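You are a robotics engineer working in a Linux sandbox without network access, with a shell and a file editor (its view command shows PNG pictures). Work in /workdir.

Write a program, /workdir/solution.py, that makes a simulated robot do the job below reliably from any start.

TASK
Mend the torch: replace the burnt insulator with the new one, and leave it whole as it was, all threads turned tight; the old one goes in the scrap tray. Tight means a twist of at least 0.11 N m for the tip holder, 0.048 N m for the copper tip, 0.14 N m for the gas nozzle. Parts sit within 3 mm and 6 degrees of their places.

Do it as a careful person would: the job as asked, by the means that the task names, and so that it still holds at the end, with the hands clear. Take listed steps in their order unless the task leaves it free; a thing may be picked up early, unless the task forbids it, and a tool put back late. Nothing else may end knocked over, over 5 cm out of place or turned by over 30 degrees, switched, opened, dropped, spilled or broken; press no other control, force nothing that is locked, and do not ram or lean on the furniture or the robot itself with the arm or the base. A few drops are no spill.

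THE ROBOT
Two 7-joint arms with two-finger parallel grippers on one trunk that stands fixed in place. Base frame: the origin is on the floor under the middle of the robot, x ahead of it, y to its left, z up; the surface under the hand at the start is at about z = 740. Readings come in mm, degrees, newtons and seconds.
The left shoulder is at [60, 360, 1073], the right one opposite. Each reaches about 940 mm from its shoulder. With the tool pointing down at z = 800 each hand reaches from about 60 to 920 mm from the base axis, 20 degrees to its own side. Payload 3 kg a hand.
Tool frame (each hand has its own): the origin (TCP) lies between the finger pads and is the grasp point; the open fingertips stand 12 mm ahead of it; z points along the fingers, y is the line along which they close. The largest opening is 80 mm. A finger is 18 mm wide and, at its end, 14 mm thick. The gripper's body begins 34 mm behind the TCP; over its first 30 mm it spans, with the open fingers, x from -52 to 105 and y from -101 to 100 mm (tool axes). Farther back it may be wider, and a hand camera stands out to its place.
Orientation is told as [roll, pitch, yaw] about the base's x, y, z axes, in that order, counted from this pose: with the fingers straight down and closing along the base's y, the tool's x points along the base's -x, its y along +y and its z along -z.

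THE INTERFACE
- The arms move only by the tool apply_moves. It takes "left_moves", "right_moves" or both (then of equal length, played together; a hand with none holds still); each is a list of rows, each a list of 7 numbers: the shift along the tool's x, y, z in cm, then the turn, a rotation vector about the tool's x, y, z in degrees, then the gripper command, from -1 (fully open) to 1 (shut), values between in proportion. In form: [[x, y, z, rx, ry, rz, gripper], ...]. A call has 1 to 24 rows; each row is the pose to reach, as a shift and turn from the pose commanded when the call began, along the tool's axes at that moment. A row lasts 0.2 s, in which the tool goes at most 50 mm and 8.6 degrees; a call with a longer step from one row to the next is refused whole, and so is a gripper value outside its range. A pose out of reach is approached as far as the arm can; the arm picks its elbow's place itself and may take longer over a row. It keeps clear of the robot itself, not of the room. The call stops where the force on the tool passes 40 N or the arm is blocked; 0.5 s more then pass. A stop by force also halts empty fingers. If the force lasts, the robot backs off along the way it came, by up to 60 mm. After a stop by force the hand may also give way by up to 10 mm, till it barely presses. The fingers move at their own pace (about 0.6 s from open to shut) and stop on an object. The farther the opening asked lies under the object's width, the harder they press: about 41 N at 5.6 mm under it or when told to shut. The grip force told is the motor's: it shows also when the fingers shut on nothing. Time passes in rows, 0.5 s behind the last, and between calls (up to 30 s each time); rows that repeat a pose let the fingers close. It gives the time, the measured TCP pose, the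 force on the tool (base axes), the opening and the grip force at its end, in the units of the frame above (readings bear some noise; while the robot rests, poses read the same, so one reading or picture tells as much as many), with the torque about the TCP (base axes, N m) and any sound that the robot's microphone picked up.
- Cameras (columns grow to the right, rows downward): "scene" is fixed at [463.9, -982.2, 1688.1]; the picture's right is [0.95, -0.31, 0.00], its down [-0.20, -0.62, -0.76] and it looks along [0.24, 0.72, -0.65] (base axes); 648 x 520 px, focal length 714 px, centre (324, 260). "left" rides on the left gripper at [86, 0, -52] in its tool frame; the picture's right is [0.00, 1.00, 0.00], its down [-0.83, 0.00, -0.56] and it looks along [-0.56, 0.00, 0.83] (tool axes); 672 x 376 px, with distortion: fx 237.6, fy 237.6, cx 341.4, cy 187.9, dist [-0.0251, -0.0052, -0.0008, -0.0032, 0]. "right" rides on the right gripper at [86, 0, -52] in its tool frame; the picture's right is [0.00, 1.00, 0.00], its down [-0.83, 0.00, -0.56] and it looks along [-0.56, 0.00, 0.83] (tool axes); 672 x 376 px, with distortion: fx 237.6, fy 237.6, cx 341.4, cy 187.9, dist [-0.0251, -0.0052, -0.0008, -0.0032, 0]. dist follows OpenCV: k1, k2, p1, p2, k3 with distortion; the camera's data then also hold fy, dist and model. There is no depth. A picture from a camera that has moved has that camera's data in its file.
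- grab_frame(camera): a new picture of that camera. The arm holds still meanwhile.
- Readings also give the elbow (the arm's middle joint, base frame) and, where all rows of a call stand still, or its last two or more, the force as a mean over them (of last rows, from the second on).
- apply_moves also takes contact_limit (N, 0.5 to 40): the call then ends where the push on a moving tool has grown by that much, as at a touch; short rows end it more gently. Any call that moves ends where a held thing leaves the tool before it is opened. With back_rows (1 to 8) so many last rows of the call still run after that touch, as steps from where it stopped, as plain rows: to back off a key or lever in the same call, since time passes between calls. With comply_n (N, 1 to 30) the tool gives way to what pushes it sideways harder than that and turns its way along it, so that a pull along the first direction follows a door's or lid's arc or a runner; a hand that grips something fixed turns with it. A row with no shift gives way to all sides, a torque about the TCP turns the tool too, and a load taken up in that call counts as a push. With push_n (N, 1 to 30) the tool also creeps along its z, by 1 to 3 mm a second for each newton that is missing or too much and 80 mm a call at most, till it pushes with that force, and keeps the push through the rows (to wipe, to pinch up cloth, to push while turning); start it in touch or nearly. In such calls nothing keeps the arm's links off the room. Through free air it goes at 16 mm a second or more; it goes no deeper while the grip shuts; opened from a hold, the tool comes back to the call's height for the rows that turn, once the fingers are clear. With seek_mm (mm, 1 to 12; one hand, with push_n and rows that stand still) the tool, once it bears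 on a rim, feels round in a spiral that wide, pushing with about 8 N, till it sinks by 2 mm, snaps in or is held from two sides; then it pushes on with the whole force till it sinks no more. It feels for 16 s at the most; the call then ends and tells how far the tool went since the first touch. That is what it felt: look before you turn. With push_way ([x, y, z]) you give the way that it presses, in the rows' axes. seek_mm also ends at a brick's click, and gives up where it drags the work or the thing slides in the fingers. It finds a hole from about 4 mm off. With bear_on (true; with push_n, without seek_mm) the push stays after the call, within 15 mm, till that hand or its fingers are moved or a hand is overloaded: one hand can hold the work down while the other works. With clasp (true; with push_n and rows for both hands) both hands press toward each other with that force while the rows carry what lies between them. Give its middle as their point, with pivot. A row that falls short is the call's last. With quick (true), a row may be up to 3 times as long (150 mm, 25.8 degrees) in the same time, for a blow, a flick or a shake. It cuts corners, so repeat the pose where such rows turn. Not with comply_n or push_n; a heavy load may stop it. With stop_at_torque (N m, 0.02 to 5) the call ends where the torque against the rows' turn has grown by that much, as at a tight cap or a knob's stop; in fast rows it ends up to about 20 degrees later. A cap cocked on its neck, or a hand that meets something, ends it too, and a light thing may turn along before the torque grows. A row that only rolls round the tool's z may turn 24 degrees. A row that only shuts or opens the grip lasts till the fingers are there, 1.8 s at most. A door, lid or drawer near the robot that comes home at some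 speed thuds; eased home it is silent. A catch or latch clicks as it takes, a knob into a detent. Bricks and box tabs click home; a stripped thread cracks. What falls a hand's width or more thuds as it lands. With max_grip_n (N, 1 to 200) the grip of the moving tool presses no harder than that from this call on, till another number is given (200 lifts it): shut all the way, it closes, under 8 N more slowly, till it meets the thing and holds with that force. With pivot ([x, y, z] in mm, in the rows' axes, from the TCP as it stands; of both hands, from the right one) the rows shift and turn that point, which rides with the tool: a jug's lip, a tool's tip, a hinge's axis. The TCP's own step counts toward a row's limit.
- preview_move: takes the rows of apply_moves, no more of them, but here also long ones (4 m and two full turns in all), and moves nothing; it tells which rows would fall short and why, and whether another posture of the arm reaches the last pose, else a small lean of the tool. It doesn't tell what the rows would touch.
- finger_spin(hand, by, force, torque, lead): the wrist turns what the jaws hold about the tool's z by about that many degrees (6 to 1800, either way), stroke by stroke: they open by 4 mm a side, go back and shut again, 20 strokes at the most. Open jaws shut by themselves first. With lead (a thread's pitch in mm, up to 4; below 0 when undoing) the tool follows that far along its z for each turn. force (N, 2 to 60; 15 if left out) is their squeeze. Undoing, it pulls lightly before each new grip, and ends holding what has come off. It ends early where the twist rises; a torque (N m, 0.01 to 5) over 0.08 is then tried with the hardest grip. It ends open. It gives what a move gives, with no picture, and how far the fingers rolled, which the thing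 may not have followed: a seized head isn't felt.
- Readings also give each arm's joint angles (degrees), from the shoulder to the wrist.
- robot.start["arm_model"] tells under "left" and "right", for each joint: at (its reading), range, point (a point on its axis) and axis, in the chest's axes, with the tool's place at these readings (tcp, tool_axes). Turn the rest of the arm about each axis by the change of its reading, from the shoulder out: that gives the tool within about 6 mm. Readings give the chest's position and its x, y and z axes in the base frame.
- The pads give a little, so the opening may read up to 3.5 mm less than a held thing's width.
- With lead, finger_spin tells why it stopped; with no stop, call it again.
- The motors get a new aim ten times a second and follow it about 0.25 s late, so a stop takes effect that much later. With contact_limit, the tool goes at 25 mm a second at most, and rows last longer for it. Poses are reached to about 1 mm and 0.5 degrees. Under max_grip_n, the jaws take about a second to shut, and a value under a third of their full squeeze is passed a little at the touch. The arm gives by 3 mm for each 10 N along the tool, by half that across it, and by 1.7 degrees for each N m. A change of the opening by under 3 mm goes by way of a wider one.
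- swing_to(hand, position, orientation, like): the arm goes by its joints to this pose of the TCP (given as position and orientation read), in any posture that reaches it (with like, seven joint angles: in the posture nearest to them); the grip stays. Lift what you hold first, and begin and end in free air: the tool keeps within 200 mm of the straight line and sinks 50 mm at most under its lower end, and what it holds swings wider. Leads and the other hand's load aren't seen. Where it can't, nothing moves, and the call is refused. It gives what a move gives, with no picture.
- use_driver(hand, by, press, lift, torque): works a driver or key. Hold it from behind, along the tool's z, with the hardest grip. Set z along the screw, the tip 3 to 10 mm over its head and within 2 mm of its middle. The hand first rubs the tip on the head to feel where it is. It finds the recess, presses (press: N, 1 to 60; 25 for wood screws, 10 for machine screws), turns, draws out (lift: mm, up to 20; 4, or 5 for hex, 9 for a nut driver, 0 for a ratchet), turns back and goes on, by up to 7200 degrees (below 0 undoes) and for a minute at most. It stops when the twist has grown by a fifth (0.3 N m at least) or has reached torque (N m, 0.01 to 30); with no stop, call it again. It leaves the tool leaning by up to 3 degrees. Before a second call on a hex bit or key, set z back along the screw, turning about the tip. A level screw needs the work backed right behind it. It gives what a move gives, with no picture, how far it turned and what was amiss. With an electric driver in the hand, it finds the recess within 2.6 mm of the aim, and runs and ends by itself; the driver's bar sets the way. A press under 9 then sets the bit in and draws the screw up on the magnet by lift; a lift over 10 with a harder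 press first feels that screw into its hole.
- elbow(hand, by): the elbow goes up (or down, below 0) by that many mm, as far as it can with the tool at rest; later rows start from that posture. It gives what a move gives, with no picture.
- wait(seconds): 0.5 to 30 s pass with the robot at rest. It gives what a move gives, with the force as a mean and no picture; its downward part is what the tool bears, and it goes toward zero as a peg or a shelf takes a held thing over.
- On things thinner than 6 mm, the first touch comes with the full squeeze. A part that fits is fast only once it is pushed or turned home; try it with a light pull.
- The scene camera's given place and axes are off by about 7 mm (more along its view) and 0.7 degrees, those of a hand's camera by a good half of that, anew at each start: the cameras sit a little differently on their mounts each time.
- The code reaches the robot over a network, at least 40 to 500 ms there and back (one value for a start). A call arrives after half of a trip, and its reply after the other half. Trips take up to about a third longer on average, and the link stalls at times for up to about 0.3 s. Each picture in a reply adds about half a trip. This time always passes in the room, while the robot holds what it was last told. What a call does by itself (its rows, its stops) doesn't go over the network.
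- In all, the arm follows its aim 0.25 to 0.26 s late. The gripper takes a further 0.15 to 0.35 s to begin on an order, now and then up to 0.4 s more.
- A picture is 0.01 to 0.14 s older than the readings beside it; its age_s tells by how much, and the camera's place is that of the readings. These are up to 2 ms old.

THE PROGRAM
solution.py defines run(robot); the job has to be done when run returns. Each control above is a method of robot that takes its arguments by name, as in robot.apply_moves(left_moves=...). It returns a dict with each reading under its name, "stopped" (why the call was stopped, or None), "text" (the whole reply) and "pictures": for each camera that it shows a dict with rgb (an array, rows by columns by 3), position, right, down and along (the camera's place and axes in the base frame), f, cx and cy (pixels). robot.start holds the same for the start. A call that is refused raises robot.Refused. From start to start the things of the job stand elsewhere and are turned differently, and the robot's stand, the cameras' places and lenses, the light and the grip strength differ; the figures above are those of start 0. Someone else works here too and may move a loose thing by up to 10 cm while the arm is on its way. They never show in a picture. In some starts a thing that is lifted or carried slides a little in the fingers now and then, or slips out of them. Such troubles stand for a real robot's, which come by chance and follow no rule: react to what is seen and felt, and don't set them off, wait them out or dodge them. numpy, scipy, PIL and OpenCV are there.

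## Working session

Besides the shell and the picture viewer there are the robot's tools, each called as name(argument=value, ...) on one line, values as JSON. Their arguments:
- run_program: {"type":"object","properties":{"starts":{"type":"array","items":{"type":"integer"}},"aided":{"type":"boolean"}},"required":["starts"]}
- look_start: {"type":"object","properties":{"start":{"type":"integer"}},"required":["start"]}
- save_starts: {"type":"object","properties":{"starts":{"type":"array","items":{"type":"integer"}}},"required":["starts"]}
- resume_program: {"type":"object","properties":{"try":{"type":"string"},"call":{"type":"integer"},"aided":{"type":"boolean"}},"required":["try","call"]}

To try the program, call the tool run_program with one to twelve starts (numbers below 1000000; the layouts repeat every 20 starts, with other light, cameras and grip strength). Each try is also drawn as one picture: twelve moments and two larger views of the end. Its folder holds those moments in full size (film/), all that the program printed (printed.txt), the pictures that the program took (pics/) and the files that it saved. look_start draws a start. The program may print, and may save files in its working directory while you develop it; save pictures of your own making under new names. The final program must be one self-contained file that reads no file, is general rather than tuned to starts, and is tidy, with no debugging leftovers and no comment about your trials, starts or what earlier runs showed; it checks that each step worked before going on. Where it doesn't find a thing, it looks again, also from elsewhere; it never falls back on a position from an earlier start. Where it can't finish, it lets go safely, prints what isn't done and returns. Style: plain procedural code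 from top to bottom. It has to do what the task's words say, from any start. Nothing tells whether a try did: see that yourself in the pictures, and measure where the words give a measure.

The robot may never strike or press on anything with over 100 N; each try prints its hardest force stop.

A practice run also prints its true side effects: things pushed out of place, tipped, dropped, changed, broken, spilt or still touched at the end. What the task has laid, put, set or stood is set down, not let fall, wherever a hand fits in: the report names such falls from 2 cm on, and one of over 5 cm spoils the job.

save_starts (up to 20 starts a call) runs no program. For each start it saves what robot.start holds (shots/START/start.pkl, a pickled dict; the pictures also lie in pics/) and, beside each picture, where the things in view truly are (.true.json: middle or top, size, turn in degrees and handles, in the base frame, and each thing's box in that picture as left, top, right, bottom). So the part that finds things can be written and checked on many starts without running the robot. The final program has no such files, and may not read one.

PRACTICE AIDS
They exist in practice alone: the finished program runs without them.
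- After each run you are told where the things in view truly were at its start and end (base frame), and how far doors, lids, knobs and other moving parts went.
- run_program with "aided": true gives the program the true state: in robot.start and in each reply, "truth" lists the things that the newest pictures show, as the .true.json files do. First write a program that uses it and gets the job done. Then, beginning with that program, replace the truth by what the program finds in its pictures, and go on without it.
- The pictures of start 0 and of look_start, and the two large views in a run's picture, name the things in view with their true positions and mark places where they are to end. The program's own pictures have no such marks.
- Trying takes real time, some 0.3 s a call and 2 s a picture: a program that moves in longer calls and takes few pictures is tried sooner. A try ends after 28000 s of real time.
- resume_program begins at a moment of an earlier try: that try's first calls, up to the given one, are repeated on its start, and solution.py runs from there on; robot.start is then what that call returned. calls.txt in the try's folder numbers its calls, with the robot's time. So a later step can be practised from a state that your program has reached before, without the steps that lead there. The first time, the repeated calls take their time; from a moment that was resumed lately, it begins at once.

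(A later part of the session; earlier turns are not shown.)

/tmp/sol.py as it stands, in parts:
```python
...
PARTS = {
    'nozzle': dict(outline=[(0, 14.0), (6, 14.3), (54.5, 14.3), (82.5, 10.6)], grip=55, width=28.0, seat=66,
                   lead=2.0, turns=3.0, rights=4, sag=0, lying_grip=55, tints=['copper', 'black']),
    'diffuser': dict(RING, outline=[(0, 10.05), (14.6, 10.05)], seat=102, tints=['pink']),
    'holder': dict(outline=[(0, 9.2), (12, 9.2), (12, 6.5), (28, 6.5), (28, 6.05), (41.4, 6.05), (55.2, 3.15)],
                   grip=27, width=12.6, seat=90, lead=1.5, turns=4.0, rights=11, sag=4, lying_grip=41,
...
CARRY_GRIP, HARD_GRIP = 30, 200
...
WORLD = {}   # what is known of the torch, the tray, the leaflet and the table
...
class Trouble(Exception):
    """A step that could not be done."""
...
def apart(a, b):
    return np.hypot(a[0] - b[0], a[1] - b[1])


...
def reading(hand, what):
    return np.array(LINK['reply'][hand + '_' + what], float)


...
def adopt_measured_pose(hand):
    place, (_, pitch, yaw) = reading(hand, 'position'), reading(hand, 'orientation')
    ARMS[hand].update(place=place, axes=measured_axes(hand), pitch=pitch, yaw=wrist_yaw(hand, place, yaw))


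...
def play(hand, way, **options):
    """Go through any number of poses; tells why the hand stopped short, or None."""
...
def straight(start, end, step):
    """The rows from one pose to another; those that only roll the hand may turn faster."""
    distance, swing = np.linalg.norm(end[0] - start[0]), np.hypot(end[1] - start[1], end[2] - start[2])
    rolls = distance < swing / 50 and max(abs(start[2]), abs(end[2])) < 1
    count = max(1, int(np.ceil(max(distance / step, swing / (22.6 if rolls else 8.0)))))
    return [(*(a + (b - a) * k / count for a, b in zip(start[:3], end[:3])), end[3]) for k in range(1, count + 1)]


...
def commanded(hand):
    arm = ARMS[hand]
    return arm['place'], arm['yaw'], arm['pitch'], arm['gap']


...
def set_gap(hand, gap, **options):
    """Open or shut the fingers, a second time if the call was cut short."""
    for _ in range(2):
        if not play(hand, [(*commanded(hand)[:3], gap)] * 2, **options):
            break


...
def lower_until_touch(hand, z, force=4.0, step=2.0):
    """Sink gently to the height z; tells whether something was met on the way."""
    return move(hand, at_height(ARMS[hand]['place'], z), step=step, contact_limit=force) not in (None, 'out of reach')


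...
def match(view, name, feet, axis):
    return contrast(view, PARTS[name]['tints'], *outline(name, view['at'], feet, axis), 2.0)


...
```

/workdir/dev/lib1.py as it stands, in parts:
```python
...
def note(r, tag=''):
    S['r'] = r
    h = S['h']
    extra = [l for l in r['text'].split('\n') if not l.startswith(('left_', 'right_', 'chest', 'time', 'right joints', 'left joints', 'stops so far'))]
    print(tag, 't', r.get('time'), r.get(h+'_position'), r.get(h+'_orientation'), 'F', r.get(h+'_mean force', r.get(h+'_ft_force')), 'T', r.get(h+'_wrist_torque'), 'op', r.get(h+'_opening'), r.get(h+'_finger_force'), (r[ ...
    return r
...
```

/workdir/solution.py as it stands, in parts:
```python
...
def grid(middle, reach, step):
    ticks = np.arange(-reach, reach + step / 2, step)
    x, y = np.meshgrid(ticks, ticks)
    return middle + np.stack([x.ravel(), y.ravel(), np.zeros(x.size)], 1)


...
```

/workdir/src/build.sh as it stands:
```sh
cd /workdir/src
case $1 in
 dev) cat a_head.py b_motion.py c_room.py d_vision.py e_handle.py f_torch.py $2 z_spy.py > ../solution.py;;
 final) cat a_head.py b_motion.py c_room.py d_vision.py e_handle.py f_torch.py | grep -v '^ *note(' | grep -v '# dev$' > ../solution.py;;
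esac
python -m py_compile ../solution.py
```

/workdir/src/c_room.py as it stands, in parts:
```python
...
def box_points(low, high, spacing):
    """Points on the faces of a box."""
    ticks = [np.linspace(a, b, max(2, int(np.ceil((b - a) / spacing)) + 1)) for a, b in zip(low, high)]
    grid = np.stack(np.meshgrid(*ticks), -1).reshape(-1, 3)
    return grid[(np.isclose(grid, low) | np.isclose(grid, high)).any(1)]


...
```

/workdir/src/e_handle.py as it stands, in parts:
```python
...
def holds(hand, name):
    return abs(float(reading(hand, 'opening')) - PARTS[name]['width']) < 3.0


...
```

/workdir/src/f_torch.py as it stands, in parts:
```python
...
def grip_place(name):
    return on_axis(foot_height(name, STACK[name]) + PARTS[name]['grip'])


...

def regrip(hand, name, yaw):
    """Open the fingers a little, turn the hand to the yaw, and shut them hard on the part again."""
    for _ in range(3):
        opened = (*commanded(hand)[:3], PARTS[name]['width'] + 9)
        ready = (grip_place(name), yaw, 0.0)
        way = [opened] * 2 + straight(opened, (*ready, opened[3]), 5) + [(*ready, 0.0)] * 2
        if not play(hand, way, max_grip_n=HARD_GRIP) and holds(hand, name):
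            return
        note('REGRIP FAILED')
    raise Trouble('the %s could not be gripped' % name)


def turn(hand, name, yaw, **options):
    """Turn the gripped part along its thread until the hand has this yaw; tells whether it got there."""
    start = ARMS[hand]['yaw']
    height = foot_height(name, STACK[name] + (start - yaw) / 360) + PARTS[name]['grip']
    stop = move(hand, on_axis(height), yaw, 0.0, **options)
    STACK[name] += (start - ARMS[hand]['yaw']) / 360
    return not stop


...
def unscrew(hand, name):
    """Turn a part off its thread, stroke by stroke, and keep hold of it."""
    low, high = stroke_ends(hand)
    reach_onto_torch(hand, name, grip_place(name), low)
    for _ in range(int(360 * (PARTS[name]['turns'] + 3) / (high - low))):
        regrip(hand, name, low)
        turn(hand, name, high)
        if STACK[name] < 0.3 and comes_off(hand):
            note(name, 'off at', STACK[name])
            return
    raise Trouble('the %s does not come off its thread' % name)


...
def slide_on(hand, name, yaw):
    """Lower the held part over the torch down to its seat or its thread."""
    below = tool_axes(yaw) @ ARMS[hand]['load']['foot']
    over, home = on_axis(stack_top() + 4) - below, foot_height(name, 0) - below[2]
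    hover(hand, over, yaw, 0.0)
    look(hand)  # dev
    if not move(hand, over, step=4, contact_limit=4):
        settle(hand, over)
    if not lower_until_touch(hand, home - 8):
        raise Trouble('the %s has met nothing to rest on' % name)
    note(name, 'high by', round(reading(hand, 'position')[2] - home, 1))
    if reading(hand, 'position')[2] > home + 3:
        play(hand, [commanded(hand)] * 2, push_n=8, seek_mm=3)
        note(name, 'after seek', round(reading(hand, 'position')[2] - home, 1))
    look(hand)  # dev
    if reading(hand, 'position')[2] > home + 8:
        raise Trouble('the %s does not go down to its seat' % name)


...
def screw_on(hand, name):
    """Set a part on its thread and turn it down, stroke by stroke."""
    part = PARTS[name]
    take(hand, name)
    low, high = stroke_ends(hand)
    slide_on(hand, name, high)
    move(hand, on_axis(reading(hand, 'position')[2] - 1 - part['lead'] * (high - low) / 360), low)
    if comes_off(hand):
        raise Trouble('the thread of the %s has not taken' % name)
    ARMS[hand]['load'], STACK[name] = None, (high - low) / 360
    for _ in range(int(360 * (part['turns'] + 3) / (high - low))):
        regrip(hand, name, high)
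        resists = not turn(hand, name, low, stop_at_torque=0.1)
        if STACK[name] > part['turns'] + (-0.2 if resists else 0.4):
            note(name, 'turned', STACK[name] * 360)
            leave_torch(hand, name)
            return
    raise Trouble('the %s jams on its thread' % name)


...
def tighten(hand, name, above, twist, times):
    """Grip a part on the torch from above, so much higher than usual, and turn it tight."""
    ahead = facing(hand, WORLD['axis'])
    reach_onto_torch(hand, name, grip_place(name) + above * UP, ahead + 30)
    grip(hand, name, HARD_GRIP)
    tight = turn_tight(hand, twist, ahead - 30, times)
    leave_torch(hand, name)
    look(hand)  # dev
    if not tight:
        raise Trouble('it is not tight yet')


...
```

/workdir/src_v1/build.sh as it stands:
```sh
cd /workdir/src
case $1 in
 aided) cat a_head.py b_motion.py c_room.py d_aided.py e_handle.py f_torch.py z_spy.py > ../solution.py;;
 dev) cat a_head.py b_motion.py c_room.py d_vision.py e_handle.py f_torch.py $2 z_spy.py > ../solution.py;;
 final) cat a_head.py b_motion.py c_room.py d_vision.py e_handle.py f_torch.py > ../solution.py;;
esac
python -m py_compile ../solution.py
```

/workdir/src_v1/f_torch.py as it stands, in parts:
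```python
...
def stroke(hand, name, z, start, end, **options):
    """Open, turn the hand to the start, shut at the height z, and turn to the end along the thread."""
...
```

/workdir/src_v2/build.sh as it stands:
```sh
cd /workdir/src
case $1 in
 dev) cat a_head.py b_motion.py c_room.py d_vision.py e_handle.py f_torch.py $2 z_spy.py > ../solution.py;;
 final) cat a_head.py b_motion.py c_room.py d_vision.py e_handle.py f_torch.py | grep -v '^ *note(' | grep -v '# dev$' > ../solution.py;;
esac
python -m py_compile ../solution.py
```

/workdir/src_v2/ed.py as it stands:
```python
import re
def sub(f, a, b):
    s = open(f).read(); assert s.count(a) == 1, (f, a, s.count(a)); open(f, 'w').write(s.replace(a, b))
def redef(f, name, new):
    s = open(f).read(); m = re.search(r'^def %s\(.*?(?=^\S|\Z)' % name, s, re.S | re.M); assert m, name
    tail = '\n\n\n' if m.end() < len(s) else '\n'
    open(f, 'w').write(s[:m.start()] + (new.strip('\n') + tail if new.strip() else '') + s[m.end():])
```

```bash
cd /workdir/src; cp -r /workdir/src /workdir/src_v3; cat > /tmp/e.py <<'E'
from ed import *
sub('f_torch.py', """    if not lower_until_touch(hand, home - 8):
        raise Trouble('the %s has met nothing to rest on' % name)
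    note(name, 'high by', round(reading(hand, 'position')[2] - home, 1))
""", """    for force in (4.0, 4.0, 6.0):
        if reading(hand, 'position')[2] > home + 3 and not lower_until_touch(hand, home - 8, force):
            raise Trouble('the %s has met nothing to rest on' % name)
        note(name, 'high by', round(reading(hand, 'position')[2] - home, 1))
""")
redef('f_torch.py', 'regrip', '''
def regrip(hand, name, yaw):
    """Open the fingers a little, turn the hand to the yaw, and shut them hard on the part's middle again."""
    gap = PARTS[name]['width'] + 9
    for _ in range(3):
        opened, ready = (*commanded(hand)[:3], gap), (grip_place(name), yaw, 0.0)
        way = [opened] * 2 + straight(opened, (*ready, gap), 5) + [(*ready, 0.0)] * 2
        stop = play(hand, way, max_grip_n=HARD_GRIP)
        if not stop and holds(hand, name) and apart(reading(hand, 'position'), WORLD['axis']) < 3:
            return
        note('REGRIP FAILED')
        set_gap(hand, gap + 8)
        adopt_measured_pose(hand)
    raise Trouble('the %s could not be gripped' % name)
''')
sub('f_torch.py', "(-0.2 if resists else 0.4)", "(-0.2 if resists else 0.9)")
E
PYTHONPATH=. python /tmp/e.py && bash build.sh dev; cd ../runs; grep -h 'high by' 03*/log.txt | sort -k2,2 -k6n | awk '{k=$2; v=$NF; a[k]=a[k]" "v} END{for(k in a) print k":"a[k]}' | cut -c1-600
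```

```text
new: -0.4 -0.3 -0.2 -0.2 -0.2 -0.2 -0.1 -0.1 -0.1 0.0 0.0 0.0 0.0 0.0 0.0 0.0 0.0 0.0 0.1 0.1 0.1 0.1 0.2 0.4 1.4 17.1 17.4 17.5 17.6 19.0
diffuser: -0.1 -0.1 -0.1 -0.1 -0.2 -0.3 -0.4 0.0 0.0 0.0 0.1 0.1 0.2 0.4 1.7 11.4 14.2 14.4 14.4 14.5 14.8 14.9 15.2 15.3 17.4 17.9 21.3 29.1 29.7 30.2
holder: -0.1 -0.1 -0.2 -0.3 0.0 0.0 0.0 0.0 0.1 0.1 0.1 0.1 0.1 0.1 0.1 0.1 0.1 0.2 0.2 0.2 0.3 0.3 0.3 0.3 0.4 0.4 0.6 0.7 0.7 0.7 35.4
nozzle: -0.1 -0.1 -0.1 -0.1 -0.1 -0.1 -0.2 -0.2 -0.2 -0.2 -0.2 -0.2 -0.2 -0.3 -0.3 -0.4 -0.4 -0.4 -0.5 0.0 0.1 0.1 0.2 0.2 0.3 0.3 0.4 0.4 17.1 44.5
```

run_program(starts=[84,85,86,87,88,89,90,91,92,93,94,95], aided=true)

```text
start 84: the program ran to its end; ended at 646 s after 339 calls; force stops 0; side effects: none; picture: runs/034_start84/film.png
truly, at the start (base frame, mm): new insulator middle [794.0, -89.0, 746.0], turned 56.0 degrees; gas nozzle middle [710.0, -50.0, 847.0], turned -90.0 degrees; scrap top [739.0, 54.0, 744.0], turned 112.0 degrees
truly, at the end (base frame, mm): new insulator middle [710.0, -51.0, 824.0], turned -91.0 degrees; copper tip middle [710.0, -50.0, 870.0], turned 65.0 degrees; gas nozzle middle [710.0, -50.0, 847.0], turned -82.0 degrees; burnt insulator middle [739.0, 51.0, 750.0], turned -93.0 degrees; scrap top [739.0, 54.0, 744.0], turned 112.0 degrees
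MOVED new insulator [ 53.5 -30.8   0. ]
The torch is mended.

start 85: the program ran to its end; ended at 643 s after 344 calls; force stops 0; side effects: none; picture: runs/034_start85/film.png
truly, at the start (base frame, mm): new insulator middle [832.0, -80.0, 746.0], turned 92.0 degrees; gas nozzle middle [760.0, 0.0, 847.0], turned -90.0 degrees; scrap top [647.0, 103.0, 744.0], turned -24.0 degrees; scrap tray middle [647.0, 103.0, 755.0], turned -24.0 degrees
truly, at the end (base frame, mm): new insulator middle [759.0, 0.0, 824.0], turned -46.0 degrees; copper tip middle [760.0, 0.0, 870.0], turned 60.0 degrees; gas nozzle middle [760.0, 0.0, 847.0], turned -82.0 degrees; burnt insulator middle [650.0, 103.0, 750.0], turned -74.0 degrees; scrap top [647.0, 103.0, 744.0], turned -24.0 degrees
SLID holder [-2.4 -0.3  0.8] 0 pic 101
SLID holder [-1.9  0.4  1.3] 0 pic 105
SLID new insulator [1.3 0.5 1.8] 0 pic 158
The torch is mended.

start 86: the program ran to its end; ended at 617 s after 308 calls; force stops 0; side effects: none; picture: runs/034_start86/film.png
truly, at the start (base frame, mm): new insulator middle [567.0, -151.0, 746.0], turned 29.0 degrees; gas nozzle middle [710.0, 0.0, 847.0], turned -90.0 degrees; scrap top [708.0, 74.0, 744.0], turned -166.0 degrees; scrap tray middle [708.0, 74.0, 755.0], turned -166.0 degrees
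truly, at the end (base frame, mm): copper tip middle [710.0, 0.0, 870.0], turned 67.0 degrees; gas nozzle middle [710.0, 0.0, 847.0], turned -77.0 degrees; burnt insulator middle [708.0, 72.0, 750.0], turned -170.0 degrees; scrap top [708.0, 74.0, 744.0], turned -166.0 degrees
SLID holder [-0.2 -0.7  5.4] 0 pic 99
SLID holder [ 0.7 -1.2  5.6] 0 pic 103
The torch is mended.

start 87: the program ran to its end; ended at 760 s after 346 calls; force stops 0; side effects: none; picture: runs/034_start87/film.png
truly, at the start (base frame, mm): new insulator middle [794.0, 43.0, 746.0], turned -142.0 degrees; copper tip middle [710.0, 50.0, 870.0], turned -90.0 degrees; gas nozzle middle [710.0, 50.0, 847.0], turned -90.0 degrees; scrap top [662.0, 165.0, 744.0], turned -118.0 degrees; scrap tray middle [662.0, 165.0, 755.0], turned -118.0 degrees
truly, at the end (base frame, mm): copper tip middle [710.0, 50.0, 870.0], turned -106.0 degrees; gas nozzle middle [710.0, 50.0, 847.0], turned 79.0 degrees; burnt insulator middle [664.0, 164.0, 750.0], turned -94.0 degrees; scrap top [662.0, 165.0, 744.0], turned -118.0 degrees
The torch is mended.

start 88: the program ran to its end; ended at 602 s after 305 calls; force stops 0; side effects: none; picture: runs/034_start88/film.png
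truly, at the start (base frame, mm): new insulator middle [669.0, -237.0, 746.0], turned 54.0 degrees; gas nozzle middle [760.0, -100.0, 847.0], turned -90.0 degrees; scrap top [681.0, 12.0, 744.0], turned -153.0 degrees; scrap tray middle [681.0, 12.0, 755.0], turned -153.0 degrees
truly, at the end (base frame, mm): new insulator middle [759.0, -101.0, 824.0], turned 61.0 degrees; copper tip middle [760.0, -100.0, 870.0], turned 82.0 degrees; gas nozzle middle [760.0, -100.0, 847.0], turned -85.0 degrees; burnt insulator middle [685.0, 11.0, 750.0], turned -14.0 degrees; scrap top [681.0, 12.0, 744.0], turned -153.0 degrees
The torch is mended.

start 89: the program ran to its end; ended at 643 s after 334 calls; force stops 0; side effects: none; picture: runs/034_start89/film.png
truly, at the start (base frame, mm): new insulator middle [829.0, -190.0, 746.0], turned 105.0 degrees; copper tip middle [760.0, 0.0, 870.0], turned -90.0 degrees; gas nozzle middle [760.0, 0.0, 847.0], turned -90.0 degrees; scrap top [669.0, 62.0, 744.0], turned 65.0 degrees; scrap tray middle [669.0, 62.0, 755.0], turned 65.0 degrees
truly, at the end (base frame, mm): new insulator middle [760.0, 0.0, 824.0], turned -53.0 degrees; copper tip middle [760.0, 0.0, 870.0], turned 67.0 degrees; gas nozzle middle [760.0, 0.0, 847.0], turned -79.0 degrees; burnt insulator middle [668.0, 62.0, 750.0], turned -123.0 degrees; scrap top [669.0, 62.0, 744.0], turned 65.0 degrees
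SLID holder [-1.6 -0.6  1.4] 0 pic 98
SLID holder [-1.6 -0.1  2.2] 0 pic 102
The torch is mended.

start 90: the program ran to its end; ended at 617 s after 317 calls; force stops 0; side effects: none; picture: runs/034_start90/film.png
truly, at the start (base frame, mm): new insulator middle [554.0, -133.0, 746.0], turned 167.0 degrees; gas nozzle middle [660.0, -50.0, 847.0], turned -90.0 degrees; scrap top [700.0, 24.0, 744.0], turned -6.0 degrees
truly, at the end (base frame, mm): new insulator middle [660.0, -50.0, 824.0], turned 178.0 degrees; copper tip middle [660.0, -50.0, 870.0], turned 63.0 degrees; gas nozzle middle [660.0, -50.0, 847.0], turned -81.0 degrees; burnt insulator middle [698.0, 24.0, 750.0], turned -21.0 degrees
Trouble: the nozzle does not come off
SLID holder [-0.3 -0.2  2.2] 0 pic 112
SLID diffuser [-0.2  0.5  2.6] 0 pic 251
SLID diffuser [-0.7 -0.4  2.6] 0 pic 255
SLID diffuser [-0.3  0.3  2.7] 0 pic 258
The torch is mended.

start 91: the program ran to its end; ended at 611 s after 302 calls; force stops 0; side effects: none; picture: runs/034_start91/film.png
truly, at the start (base frame, mm): new insulator middle [669.0, -184.0, 746.0], turned 126.0 degrees; gas nozzle middle [760.0, -50.0, 847.0], turned -90.0 degrees; scrap top [733.0, 47.0, 744.0], turned 87.0 degrees
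truly, at the end (base frame, mm): new insulator middle [761.0, -50.0, 824.0], turned 131.0 degrees; copper tip middle [760.0, -50.0, 870.0], turned 73.0 degrees; gas nozzle middle [760.0, -50.0, 847.0], turned -84.0 degrees; burnt insulator middle [734.0, 47.0, 750.0], turned -137.0 degrees; scrap top [733.0, 47.0, 744.0], turned 87.0 degrees
The torch is mended.

start 92: the program ran to its end; ended at 655 s after 341 calls; force stops 0; side effects: none; picture: runs/034_start92/film.png
truly, at the start (base frame, mm): new insulator middle [576.0, 104.0, 746.0], turned -116.0 degrees; copper tip middle [610.0, 50.0, 870.0], turned -90.0 degrees; gas nozzle middle [610.0, 50.0, 847.0], turned -90.0 degrees; scrap top [452.0, 168.0, 744.0], turned 99.0 degrees; scrap tray middle [452.0, 168.0, 755.0], turned 99.0 degrees
truly, at the end (base frame, mm): copper tip middle [610.0, 50.0, 870.0], turned 69.0 degrees; gas nozzle middle [610.0, 50.0, 847.0], turned -95.0 degrees; burnt insulator middle [453.0, 170.0, 750.0], turned -77.0 degrees; scrap top [452.0, 168.0, 744.0], turned 99.0 degrees
SLID holder [-0.9 -0.7  2.3] 0 pic 100
STRAYED [ 0.1 -1.6  3.5] [ -0.1 -46.7 -24. ] (np.float64(-26.912929286579008), np.float64(-47.0))
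MOVED diffuser [40.3 38.5  0. ]
The torch is mended.

start 93: the program ran to its end; ended at 566 s after 311 calls; force stops 0; side effects: none; picture: runs/034_start93/film.png
truly, at the start (base frame, mm): new insulator middle [737.0, -1.0, 746.0], turned -120.0 degrees; gas nozzle middle [710.0, -100.0, 847.0], turned -90.0 degrees; scrap top [553.0, -159.0, 744.0], turned -72.0 degrees; scrap tray middle [553.0, -159.0, 755.0], turned -72.0 degrees
truly, at the end (base frame, mm): new insulator middle [711.0, -100.0, 824.0], turned -126.0 degrees; copper tip middle [710.0, -100.0, 870.0], turned 77.0 degrees; gas nozzle middle [710.0, -100.0, 847.0], turned -81.0 degrees; burnt insulator middle [556.0, -159.0, 750.0], turned -99.0 degrees; scrap top [553.0, -159.0, 744.0], turned -72.0 degrees
The torch is mended.

start 94: the program ran to its end; ended at 582 s after 308 calls; force stops 0; side effects: none; picture: runs/034_start94/film.png
truly, at the start (base frame, mm): new insulator middle [523.0, 176.0, 746.0], turned -168.0 degrees; gas nozzle middle [660.0, 50.0, 847.0], turned -90.0 degrees; scrap top [630.0, 232.0, 744.0], turned -86.0 degrees; scrap tray middle [630.0, 232.0, 755.0], turned -86.0 degrees
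truly, at the end (base frame, mm): copper tip middle [660.0, 50.0, 870.0], turned 69.0 degrees; gas nozzle middle [660.0, 50.0, 847.0], turned -94.0 degrees; burnt insulator middle [630.0, 231.0, 750.0], turned -81.0 degrees; scrap top [630.0, 232.0, 744.0], turned -86.0 degrees
The torch is mended.

start 95: the program ran to its end; ended at 580 s after 310 calls; force stops 0; side effects: none; picture: runs/034_start95/film.png
truly, at the start (base frame, mm): new insulator middle [648.0, -36.0, 746.0], turned 90.0 degrees; gas nozzle middle [760.0, -100.0, 847.0], turned -90.0 degrees; scrap top [842.0, -73.0, 744.0], turned -123.0 degrees
truly, at the end (base frame, mm): new insulator middle [759.0, -100.0, 824.0], turned 83.0 degrees; copper tip middle [760.0, -100.0, 870.0], turned 83.0 degrees; gas nozzle middle [760.0, -100.0, 847.0], turned -75.0 degrees; burnt insulator middle [842.0, -71.0, 750.0], turned -113.0 degrees; scrap top [842.0, -73.0, 744.0], turned -123.0 degrees
SLID nozzle [-0.   0.3  2.8] 0 pic 49
SLID nozzle [-0.3  0.7  2.8] 0 pic 53
SLID burnt insulator [ 0.4 -0.6  2.3] 0 pic 118
The torch is mended.
```

```bash
cd /workdir/runs; grep -B9 -A14 'Trouble' 034_start90/log.txt | cut -c1-190; cat > /tmp/tw.py <<'E'
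import glob,re,sys,numpy as np
for d in sorted(glob.glob(sys.argv[1])):
    L=[l for l in open(d+'/log.txt') if re.match(r'\s*\d+ \d+ [lr] ',l)]
    out=[]
    for i,l in enumerate(L):
        if i>2 and 'mean_twist' in L[i-1] and 'set_gap' in l:
            out.append(round(np.mean([float(re.search(r' T(-?[\d.]+)',x).group(1)) for x in L[i-3:i]]),2))
    F=max(np.linalg.norm(np.array(re.search(r' F\[(.*?)\]',l).group(1).split(','),float)) for l in L)
    print(d,[float(x) for x in out],'maxF',round(F),'seeks',open(d+'/log.txt').read().count('after seek'))
E
python /tmp/tw.py '034*'
```

```text
 43 98 r turn<unscrew<take_off [660.1, -50.4, 864.7] [0.1, 0.3, 117.7] F[3.9, -0.8, -2.5] T0.07 op28.7/40  
 44 103 r regrip<unscrew<take_off [660.3, -51.0, 864.4] [0.0, 0.1, -62.7] F[0.4, 0.3, 0.3] T-0.02 op28.7/40  
 45 105 r turn<unscrew<take_off [659.6, -49.1, 865.6] [0.0, 0.1, 117.8] F[-0.6, 2.6, 0.3] T0.03 op28.6/40  
 46 110 r regrip<unscrew<take_off [659.8, -50.0, 865.4] [0.2, 0.1, -62.9] F[1.6, 0.4, 0.6] T0.00 op28.6/40  
 47 112 r turn<unscrew<take_off [659.8, -50.0, 866.8] [0.1, 0.2, 117.6] F[1.3, 0.1, -1.1] T0.00 op28.6/39  
 48 113 r comes_off<unscrew<take_off [659.8, -50.5, 871.7] [0.1, 0.2, 117.3] F[0.3, -0.2, -2.0] T-0.03 op28.6/40  
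   # nozzle off at 0.0
 49 114 r take_off<strip [660.2, -50.3, 875.4] [0.1, 0.1, 117.3] F[0.3, 0.1, 0.2] T-0.01 op28.5/40 row 4 : F changed by as much as was asked; the commanded pos 
 50 116 r lower_until_touch<take_off<strip [660.2, -50.3, 875.4] [0.1, 0.1, 117.3] F[-0.1, 0.1, 0.1] T0.03 op28.5/40 row 3 : F changed by as much as was asked; the commanded pos 
   # Trouble: the nozzle does not come off
 51 117 r set_gap<regroup [659.9, -50.6, 875.2] [0.1, 0.1, 117.3] F[0.1, 0.0, 0.2] T0.01 op42.4/0  
 52 120 r regroup [659.2, -50.5, 935.6] [0.1, 0.1, 117.3] F[1.3, 1.1, -0.6] T0.02 op42.4/0  
 53 124 r travel<rest<regroup [401.1, -481.3, 1099.8] [0.2, 0.1, -0.1] F[-0.3, 0.0, 0.4] T-0.02 op60.5/0  
 54 128 r travel<reach_onto_torch<unscrew [662.2, -48.7, 925.7] [-0.1, 0.0, -62.7] F[0.4, -0.3, -0.6] T0.00 op44.5/0  
 55 130 r settle<reach_onto_torch<unscrew [661.0, -49.5, 924.4] [-0.1, 0.0, -62.7] F[0.6, -0.8, 0.2] T0.04 op44.5/0  
 56 133 r reach_onto_torch<unscrew<take_off [659.1, -50.4, 867.7] [-0.1, 0.0, -62.7] F[0.2, -0.1, 0.1] T-0.01 op44.5/0  
 57 136 r regrip<unscrew<take_off [660.0, -50.1, 867.9] [0.0, -0.1, -62.7] F[1.6, 0.0, 0.3] T-0.01 op28.6/40  
 58 138 r turn<unscrew<take_off [660.1, -50.1, 868.0] [0.0, -0.1, 116.7] F[-0.7, 0.8, 3.0] T-0.51 op28.5/40  
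 59 139 r comes_off<unscrew<take_off [660.0, -50.3, 871.9] [-0.1, 0.0, 117.5] F[0.8, -0.6, -1.2] T-0.03 op28.4/40  
   # nozzle off at -0.5
 60 145 r take_off<strip [659.7, -50.3, 990.0] [-0.1, 0.0, 117.4] F[-0.1, 0.4, -2.2] T-0.01 op28.4/40  
 61 PIC right take_off<strip | nins [554, -133, 746] y167 t0; gdif [660, -50, 849] y-90 t0; thol [660, -50, 844] y-90 t0; ctip [660, -50, 870] y-90 t0; gnoz [660, -50, 975] y-83 t0; bins [66
 62 146 r travel<hover<park [660.8, -50.8, 1004.9] [0.0, -0.1, 117.4] F[0.3, 0.4, -2.4] T-0.01 op28.4/40  
 63 149 r travel<hover<park [500.2, 20.4, 1003.8] [-0.1, -0.2, 46.0] F[0.6, 1.1, -1.3] T-0.02 op28.4/40  
034_start84 [0.29, 0.13, 0.46] maxF 9 seeks 1
034_start85 [0.33, 0.11, 0.42] maxF 12 seeks 0
034_start86 [0.28, 0.09, 0.46] maxF 9 seeks 0
034_start87 [0.21, 0.09, 0.35] maxF 11 seeks 0
034_start88 [0.27, 0.09, 0.23] maxF 12 seeks 1
034_start89 [0.3, 0.11, 0.33] maxF 10 seeks 0
034_start90 [0.29, 0.13, 0.47] maxF 12 seeks 0
034_start91 [0.26, 0.1, 0.48] maxF 11 seeks 0
034_start92 [0.27, 0.08, 0.64] maxF 12 seeks 1
034_start93 [0.27, 0.11, 0.33] maxF 10 seeks 1
034_start94 [0.34, 0.12, 0.38] maxF 11 seeks 0
034_start95 [0.2, 0.09, 0.23] maxF 11 seeks 1
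```

```bash
cd /workdir/src; cat > /tmp/e.py <<'E'
from ed import *
sub('f_torch.py', "raise Trouble('it is not tight yet')", "raise Trouble('the thread is not tight yet')")
E
PYTHONPATH=. python /tmp/e.py && bash build.sh final; cd /workdir; wc -l solution.py; grep -n -E 'note\b|dev\b|truth|open\(|pickle|json|debug|start [0-9]|print\(' solution.py; awk 'length>125{print FILENAME": "FNR": "length}' solution.py; grep -n '#' solution.py | cut -c1-140; python - <<'E'
import ast,builtins,collections
src=open('/workdir/solution.py').read(); t=ast.parse(src)
loads=collections.Counter(n.id for n in ast.walk(t) if isinstance(n,ast.Name) and isinstance(n.ctx,ast.Load))
top=set()
for n in t.body:
    if isinstance(n,(ast.FunctionDef,ast.ClassDef)): top.add(n.name)
    elif isinstance(n,ast.Assign): top|={x.id for g in n.targets for x in ast.walk(g) if isinstance(x,ast.Name)}
    elif isinstance(n,(ast.Import,ast.ImportFrom)): top|={a.asname or a.name for a in n.names}
print('unused top-level:',[n for n in top if not loads[n]])
for f in t.body:
    if isinstance(f,ast.FunctionDef):
        st={n.id for n in ast.walk(f) if isinstance(n,ast.Name) and isinstance(n.ctx,ast.Store)}|{a.arg for n in ast.walk(f) if isinstance(n,ast.arguments) for a in n.args+[x for x in (n.vararg,n.kwarg) if x]}|{n.name for n in ast.walk(f) if isinstance(n,(ast.FunctionDef,ast.ExceptHandler)) and n is not f and n.name}
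        ld={n.id for n in ast.walk(f) if isinstance(n,ast.Name) and isinstance(n.ctx,ast.Load)}
        u=st-ld-{'_'}; m=ld-st-top-set(dir(builtins)); sh=st&top
        if u or m or sh: print(f.name,'unused',u,'undefined',m,'shadows',sh)
E
```

```text
1384 solution.py
803:    """Find a loose part where it is expected, in doubt also from elsewhere, and note where it is."""
1366:            print('Trouble:', trouble)
1384:    print('Not done: ' + '; '.join(words for words, _, _ in to_do) if to_do else 'The torch is mended.')
20:# outline: (height over the part's foot, radius); grip: height of the TCP over the foot; width: between
21:# the pads there; seat: height of the foot over the table when the part is on the torch; lead and turns:
22:# of its thread; rights: the lean from which it still comes to stand; sag and lying_grip: its slope when it
23:# lies, and how far from the foot it is then taken.
43:LINK = {}    # the robot, its newest reply and the hand that moved last
44:ARMS = {}    # for each hand: the commanded pose and opening, what it holds, its camera's correction
45:WORLD = {}   # what is known of the torch, the tray, the leaflet and the table
46:STACK = {}   # for each part on the torch: by how many turns it is screwed on
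47:LOOSE = {}   # for each part on the table: its foot and its axis
91:# ---------------------------------------------------------------- moving the arms
216:# ---------------------------------------------------------------- reach and room
400:# ---------------------------------------------------------------- pictures
402:# log(red / green) and log(blue / green), counted from the table's own, and their spread
596:# ---------------------------------------------------------------- finding things
745:# ---------------------------------------------------------------- looking about
841:# ---------------------------------------------------------------- picking up and setting down
1048:# ---------------------------------------------------------------- work on the torch
1217:# ---------------------------------------------------------------- the steps of the job
1316:# ---------------------------------------------------------------- after trouble
unused top-level: ['run']
has_strayed unused set() undefined set() shadows {'turn'}
box_points unused set() undefined set() shadows {'grid'}
find_tray unused set() undefined set() shadows {'turn'}
calibrate unused set() undefined set() shadows {'turn'}
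look_round unused set() undefined set() shadows {'turn'}
grasp_pose unused set() undefined set() shadows {'turn'}
look_from_side unused set() undefined set() shadows {'turn'}
```

```bash
cd /workdir/src; cat > /tmp/e.py <<'E'
from ed import *
sub('f_torch.py', "def turn(hand, name, yaw, **options):", "def stroke(hand, name, yaw, **options):")
sub('f_torch.py', "        turn(hand, name, high)", "        stroke(hand, name, high)")
sub('f_torch.py', "not turn(hand, name, low,", "not stroke(hand, name, low,")
sub('c_room.py', """    grid = np.stack(np.meshgrid(*ticks), -1).reshape(-1, 3)
    return grid[(np.isclose(grid, low) | np.isclose(grid, high)).any(1)]""", """    nodes = np.stack(np.meshgrid(*ticks), -1).reshape(-1, 3)
    return nodes[(np.isclose(nodes, low) | np.isclose(nodes, high)).any(1)]""")
E
PYTHONPATH=. python /tmp/e.py && bash build.sh final; grep -n '\bturn(' ../solution.py; md5sum ../solution.py; cp ../solution.py /workdir/src/final_1.txt
```

```text
b35e300e17cdc1715fde65f0acef15b3  ../solution.py
```

run_program(starts=[100,101,102,103,104,105,106,107,108,109,110,111])

```text
start 100: the program ran to its end; ended at 659 s after 296 calls; force stops 0; side effects: none; picture: runs/035_start100/film.png
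truly, at the start (base frame, mm): new insulator middle [674.0, -246.0, 746.0], turned 96.0 degrees; copper tip middle [760.0, -100.0, 870.0], turned -90.0 degrees; gas nozzle middle [760.0, -100.0, 847.0], turned -90.0 degrees; scrap top [766.0, 59.0, 744.0], turned -178.0 degrees; scrap tray middle [766.0, 59.0, 755.0], turned -178.0 degrees
truly, at the end (base frame, mm): new insulator middle [760.0, -101.0, 824.0], turned 93.0 degrees; copper tip middle [760.0, -100.0, 870.0], turned 74.0 degrees; gas nozzle middle [760.0, -100.0, 847.0], turned -83.0 degrees; burnt insulator middle [764.0, 56.0, 750.0], turned -44.0 degrees; scrap top [766.0, 59.0, 744.0], turned -178.0 degrees
The torch is mended.

start 101: the program ran to its end; ended at 788 s after 325 calls; force stops 0; side effects: none; picture: runs/035_start101/film.png
truly, at the start (base frame, mm): new insulator middle [841.0, 0.0, 746.0], turned 108.0 degrees; copper tip middle [810.0, -100.0, 870.0], turned -90.0 degrees; gas nozzle middle [810.0, -100.0, 847.0], turned -90.0 degrees; scrap top [713.0, -59.0, 744.0], turned -86.0 degrees
truly, at the end (base frame, mm): new insulator middle [810.0, -99.0, 824.0], turned -84.0 degrees; copper tip middle [810.0, -100.0, 870.0], turned 73.0 degrees; gas nozzle middle [810.0, -100.0, 847.0], turned -82.0 degrees; burnt insulator middle [714.0, -59.0, 750.0], turned -110.0 degrees; scrap top [713.0, -59.0, 744.0], turned -86.0 degrees
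The torch is mended.

start 102: the program ran to its end; ended at 661 s after 316 calls; force stops 0; side effects: none; picture: runs/035_start102/film.png
truly, at the start (base frame, mm): new insulator middle [535.0, -206.0, 746.0], turned 121.0 degrees; gas nozzle middle [760.0, -100.0, 847.0], turned -90.0 degrees; scrap top [676.0, -79.0, 744.0], turned 70.0 degrees; scrap tray middle [676.0, -79.0, 755.0], turned 70.0 degrees
truly, at the end (base frame, mm): copper tip middle [760.0, -100.0, 870.0], turned 82.0 degrees; gas nozzle middle [760.0, -100.0, 847.0], turned -81.0 degrees; burnt insulator middle [678.0, -80.0, 750.0], turned -125.0 degrees; scrap top [676.0, -79.0, 744.0], turned 70.0 degrees
The torch is mended.

start 103: the program ran to its end; ended at 723 s after 316 calls; force stops 0; side effects: none; picture: runs/035_start103/film.png
truly, at the start (base frame, mm): new insulator middle [864.0, 39.0, 746.0], turned 17.0 degrees; gas nozzle middle [810.0, -100.0, 847.0], turned -90.0 degrees; scrap top [702.0, -58.0, 744.0], turned -94.0 degrees
truly, at the end (base frame, mm): new insulator middle [810.0, -99.0, 824.0], turned 124.0 degrees; tip holder middle [810.0, -100.0, 844.0], turned 79.0 degrees; copper tip middle [810.0, -100.0, 870.0], turned 78.0 degrees; gas nozzle middle [810.0, -100.0, 847.0], turned -83.0 degrees; burnt insulator middle [703.0, -61.0, 750.0], turned -109.0 degrees; scrap top [702.0, -58.0, 744.0], turned -94.0 degrees
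The torch is mended.

start 104: the program ran to its end; ended at 589 s after 294 calls; force stops 0; side effects: none; picture: runs/035_start104/film.png
truly, at the start (base frame, mm): new insulator middle [794.0, -89.0, 746.0], turned 56.0 degrees; copper tip middle [710.0, -50.0, 870.0], turned -90.0 degrees; gas nozzle middle [710.0, -50.0, 847.0], turned -90.0 degrees; scrap top [739.0, 54.0, 744.0], turned 112.0 degrees
truly, at the end (base frame, mm): new insulator middle [711.0, -51.0, 824.0], turned 79.0 degrees; copper tip middle [710.0, -50.0, 870.0], turned 59.0 degrees; gas nozzle middle [710.0, -50.0, 847.0], turned -80.0 degrees; burnt insulator middle [740.0, 52.0, 750.0], turned -94.0 degrees; scrap top [739.0, 54.0, 744.0], turned 112.0 degrees
The torch is mended.

start 105: the program ran to its end; ended at 594 s after 312 calls; force stops 0; side effects: none; picture: runs/035_start105/film.png
truly, at the start (base frame, mm): new insulator middle [832.0, -80.0, 746.0], turned 92.0 degrees; gas nozzle middle [760.0, 0.0, 847.0], turned -90.0 degrees; scrap top [647.0, 103.0, 744.0], turned -24.0 degrees; scrap tray middle [647.0, 103.0, 755.0], turned -24.0 degrees
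truly, at the end (base frame, mm): new insulator middle [759.0, 0.0, 824.0], turned -40.0 degrees; copper tip middle [760.0, 0.0, 870.0], turned 67.0 degrees; gas nozzle middle [760.0, 0.0, 847.0], turned -76.0 degrees; burnt insulator middle [650.0, 102.0, 750.0], turned -74.0 degrees; scrap top [647.0, 103.0, 744.0], turned -24.0 degrees
The torch is mended.

start 106: the program ran to its end; ended at 590 s after 301 calls; force stops 0; side effects: none; picture: runs/035_start106/film.png
truly, at the start (base frame, mm): new insulator middle [567.0, -152.0, 746.0], turned 29.0 degrees; gas nozzle middle [710.0, 0.0, 847.0], turned -90.0 degrees; scrap top [708.0, 74.0, 744.0], turned -166.0 degrees
truly, at the end (base frame, mm): copper tip middle [710.0, 0.0, 870.0], turned 68.0 degrees; gas nozzle middle [710.0, 0.0, 847.0], turned -83.0 degrees; burnt insulator middle [709.0, 75.0, 750.0], turned -170.0 degrees; scrap top [708.0, 74.0, 744.0], turned -166.0 degrees
The torch is mended.

start 107: the program ran to its end; ended at 618 s after 330 calls; force stops 0; side effects: none; picture: runs/035_start107/film.png
truly, at the start (base frame, mm): new insulator middle [794.0, 43.0, 746.0], turned -142.0 degrees; copper tip middle [710.0, 50.0, 870.0], turned -90.0 degrees; gas nozzle middle [710.0, 50.0, 847.0], turned -90.0 degrees; scrap top [662.0, 165.0, 744.0], turned -118.0 degrees; scrap tray middle [662.0, 165.0, 755.0], turned -118.0 degrees
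truly, at the end (base frame, mm): new insulator middle [709.0, 50.0, 824.0], turned -23.0 degrees; gas diffuser middle [710.0, 50.0, 849.0], turned -99.0 degrees; copper tip middle [710.0, 50.0, 870.0], turned -105.0 degrees; gas nozzle middle [710.0, 50.0, 847.0], turned 75.0 degrees; burnt insulator middle [664.0, 163.0, 750.0], turned -88.0 degrees; scrap top [662.0, 165.0, 744.0], turned -118.0 degrees
The torch is mended.

start 108: the program ran to its end; ended at 563 s after 291 calls; force stops 0; side effects: none; picture: runs/035_start108/film.png
truly, at the start (base frame, mm): new insulator middle [669.0, -236.0, 746.0], turned 54.0 degrees; gas nozzle middle [760.0, -100.0, 847.0], turned -90.0 degrees; scrap top [681.0, 12.0, 744.0], turned -153.0 degrees; scrap tray middle [681.0, 12.0, 755.0], turned -153.0 degrees
truly, at the end (base frame, mm): new insulator middle [760.0, -100.0, 824.0], turned 61.0 degrees; copper tip middle [760.0, -100.0, 870.0], turned 76.0 degrees; gas nozzle middle [760.0, -100.0, 847.0], turned -82.0 degrees; burnt insulator middle [684.0, 11.0, 750.0], turned -149.0 degrees; scrap top [681.0, 12.0, 744.0], turned -153.0 degrees
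The torch is mended.

start 109: the program ran to its end; ended at 691 s after 311 calls; force stops 0; side effects: none; picture: runs/035_start109/film.png
truly, at the start (base frame, mm): new insulator middle [829.0, -190.0, 746.0], turned 105.0 degrees; gas nozzle middle [760.0, 0.0, 847.0], turned -90.0 degrees; scrap top [669.0, 62.0, 744.0], turned 65.0 degrees; scrap tray middle [669.0, 62.0, 755.0], turned 65.0 degrees
truly, at the end (base frame, mm): new insulator middle [761.0, 0.0, 824.0], turned -32.0 degrees; copper tip middle [760.0, 0.0, 870.0], turned 65.0 degrees; gas nozzle middle [760.0, 0.0, 847.0], turned -79.0 degrees; burnt insulator middle [670.0, 62.0, 750.0], turned -137.0 degrees; scrap top [669.0, 62.0, 744.0], turned 65.0 degrees
The torch is mended.

start 110: the program ran to its end; ended at 635 s after 300 calls; force stops 0; side effects: none; picture: runs/035_start110/film.png
truly, at the start (base frame, mm): new insulator middle [554.0, -133.0, 746.0], turned 167.0 degrees; copper tip middle [660.0, -50.0, 870.0], turned -90.0 degrees; gas nozzle middle [660.0, -50.0, 847.0], turned -90.0 degrees; scrap top [700.0, 24.0, 744.0], turned -6.0 degrees; scrap tray middle [700.0, 24.0, 755.0], turned -6.0 degrees
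truly, at the end (base frame, mm): new insulator middle [660.0, -51.0, 824.0], turned 178.0 degrees; copper tip middle [660.0, -50.0, 870.0], turned 67.0 degrees; gas nozzle middle [660.0, -50.0, 847.0], turned -82.0 degrees; burnt insulator middle [700.0, 23.0, 750.0], turned -21.0 degrees; scrap top [700.0, 24.0, 744.0], turned -6.0 degrees
The torch is mended.

start 111: the program ran to its end; ended at 623 s after 308 calls; force stops 0; side effects: none; picture: runs/035_start111/film.png
truly, at the start (base frame, mm): new insulator middle [669.0, -184.0, 746.0], turned 126.0 degrees; gas nozzle middle [760.0, -50.0, 847.0], turned -90.0 degrees; scrap top [733.0, 47.0, 744.0], turned 87.0 degrees; scrap tray middle [733.0, 47.0, 755.0], turned 87.0 degrees
truly, at the end (base frame, mm): new insulator middle [760.0, -50.0, 824.0], turned 131.0 degrees; copper tip middle [760.0, -50.0, 870.0], turned 60.0 degrees; gas nozzle middle [760.0, -50.0, 847.0], turned -82.0 degrees; burnt insulator middle [733.0, 44.0, 750.0], turned -137.0 degrees; scrap top [733.0, 47.0, 744.0], turned 87.0 degrees
The torch is mended.
```

```bash
cd /workdir/runs; ls 035_start102 035_start102/film; ls 035_start102/pics | tr '\n' ' ' | cut -c1-1500; python - <<'E'
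import cv2,numpy as np
ims=[]
for k in range(100,112):
    im=cv2.imread(f'/workdir/runs/035_start{k}/film.png')[600:,60:580].copy()
    cv2.putText(im,str(k),(8,24),0,0.8,(255,255,255),2); ims.append(im)
cv2.imwrite('/tmp/ends.png',np.vstack([np.hstack(ims[i:i+4]) for i in range(0,12,4)]))
E
```

```text
035_start102:
calls.txt
film
film.png
pics
printed.txt
solution.py

035_start102/film:
00_0s.png
01_26s.png
02_68s.png
03_94s.png
04_124s.png
05_161s.png
06_220s.png
07_275s.png
08_345s.png
09_429s.png
10_560s.png
11_661s.png
000_left.json 000_left.png 000_right.json 000_right.png 000_scene.json 000_scene.png 003_left.json 003_left.png 004_right.json 004_right.png 008_left.json 008_left.png 011_left.json 011_left.png 013_left.json 013_left.png 016_left.json 016_left.png 020_right.json 020_right.png 023_right.json 023_right.png 025_right.json 025_right.png 028_right.json 028_right.png 069_right.json 069_right.png 075_right.json 075_right.png 088_right.json 088_right.png 094_right.json 094_right.png 132_right.json 132_right.png 138_right.json 138_right.png 150_right.json 150_right.png 157_right.json 157_right.png 159_right.json 159_right.png 161_right.json 161_right.png 193_right.json 193_right.png 195_right.json 195_right.png 286_right.json 286_right.png 288_right.json 288_right.png 305_right.json 305_right.png 307_right.json 307_right.png 
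```

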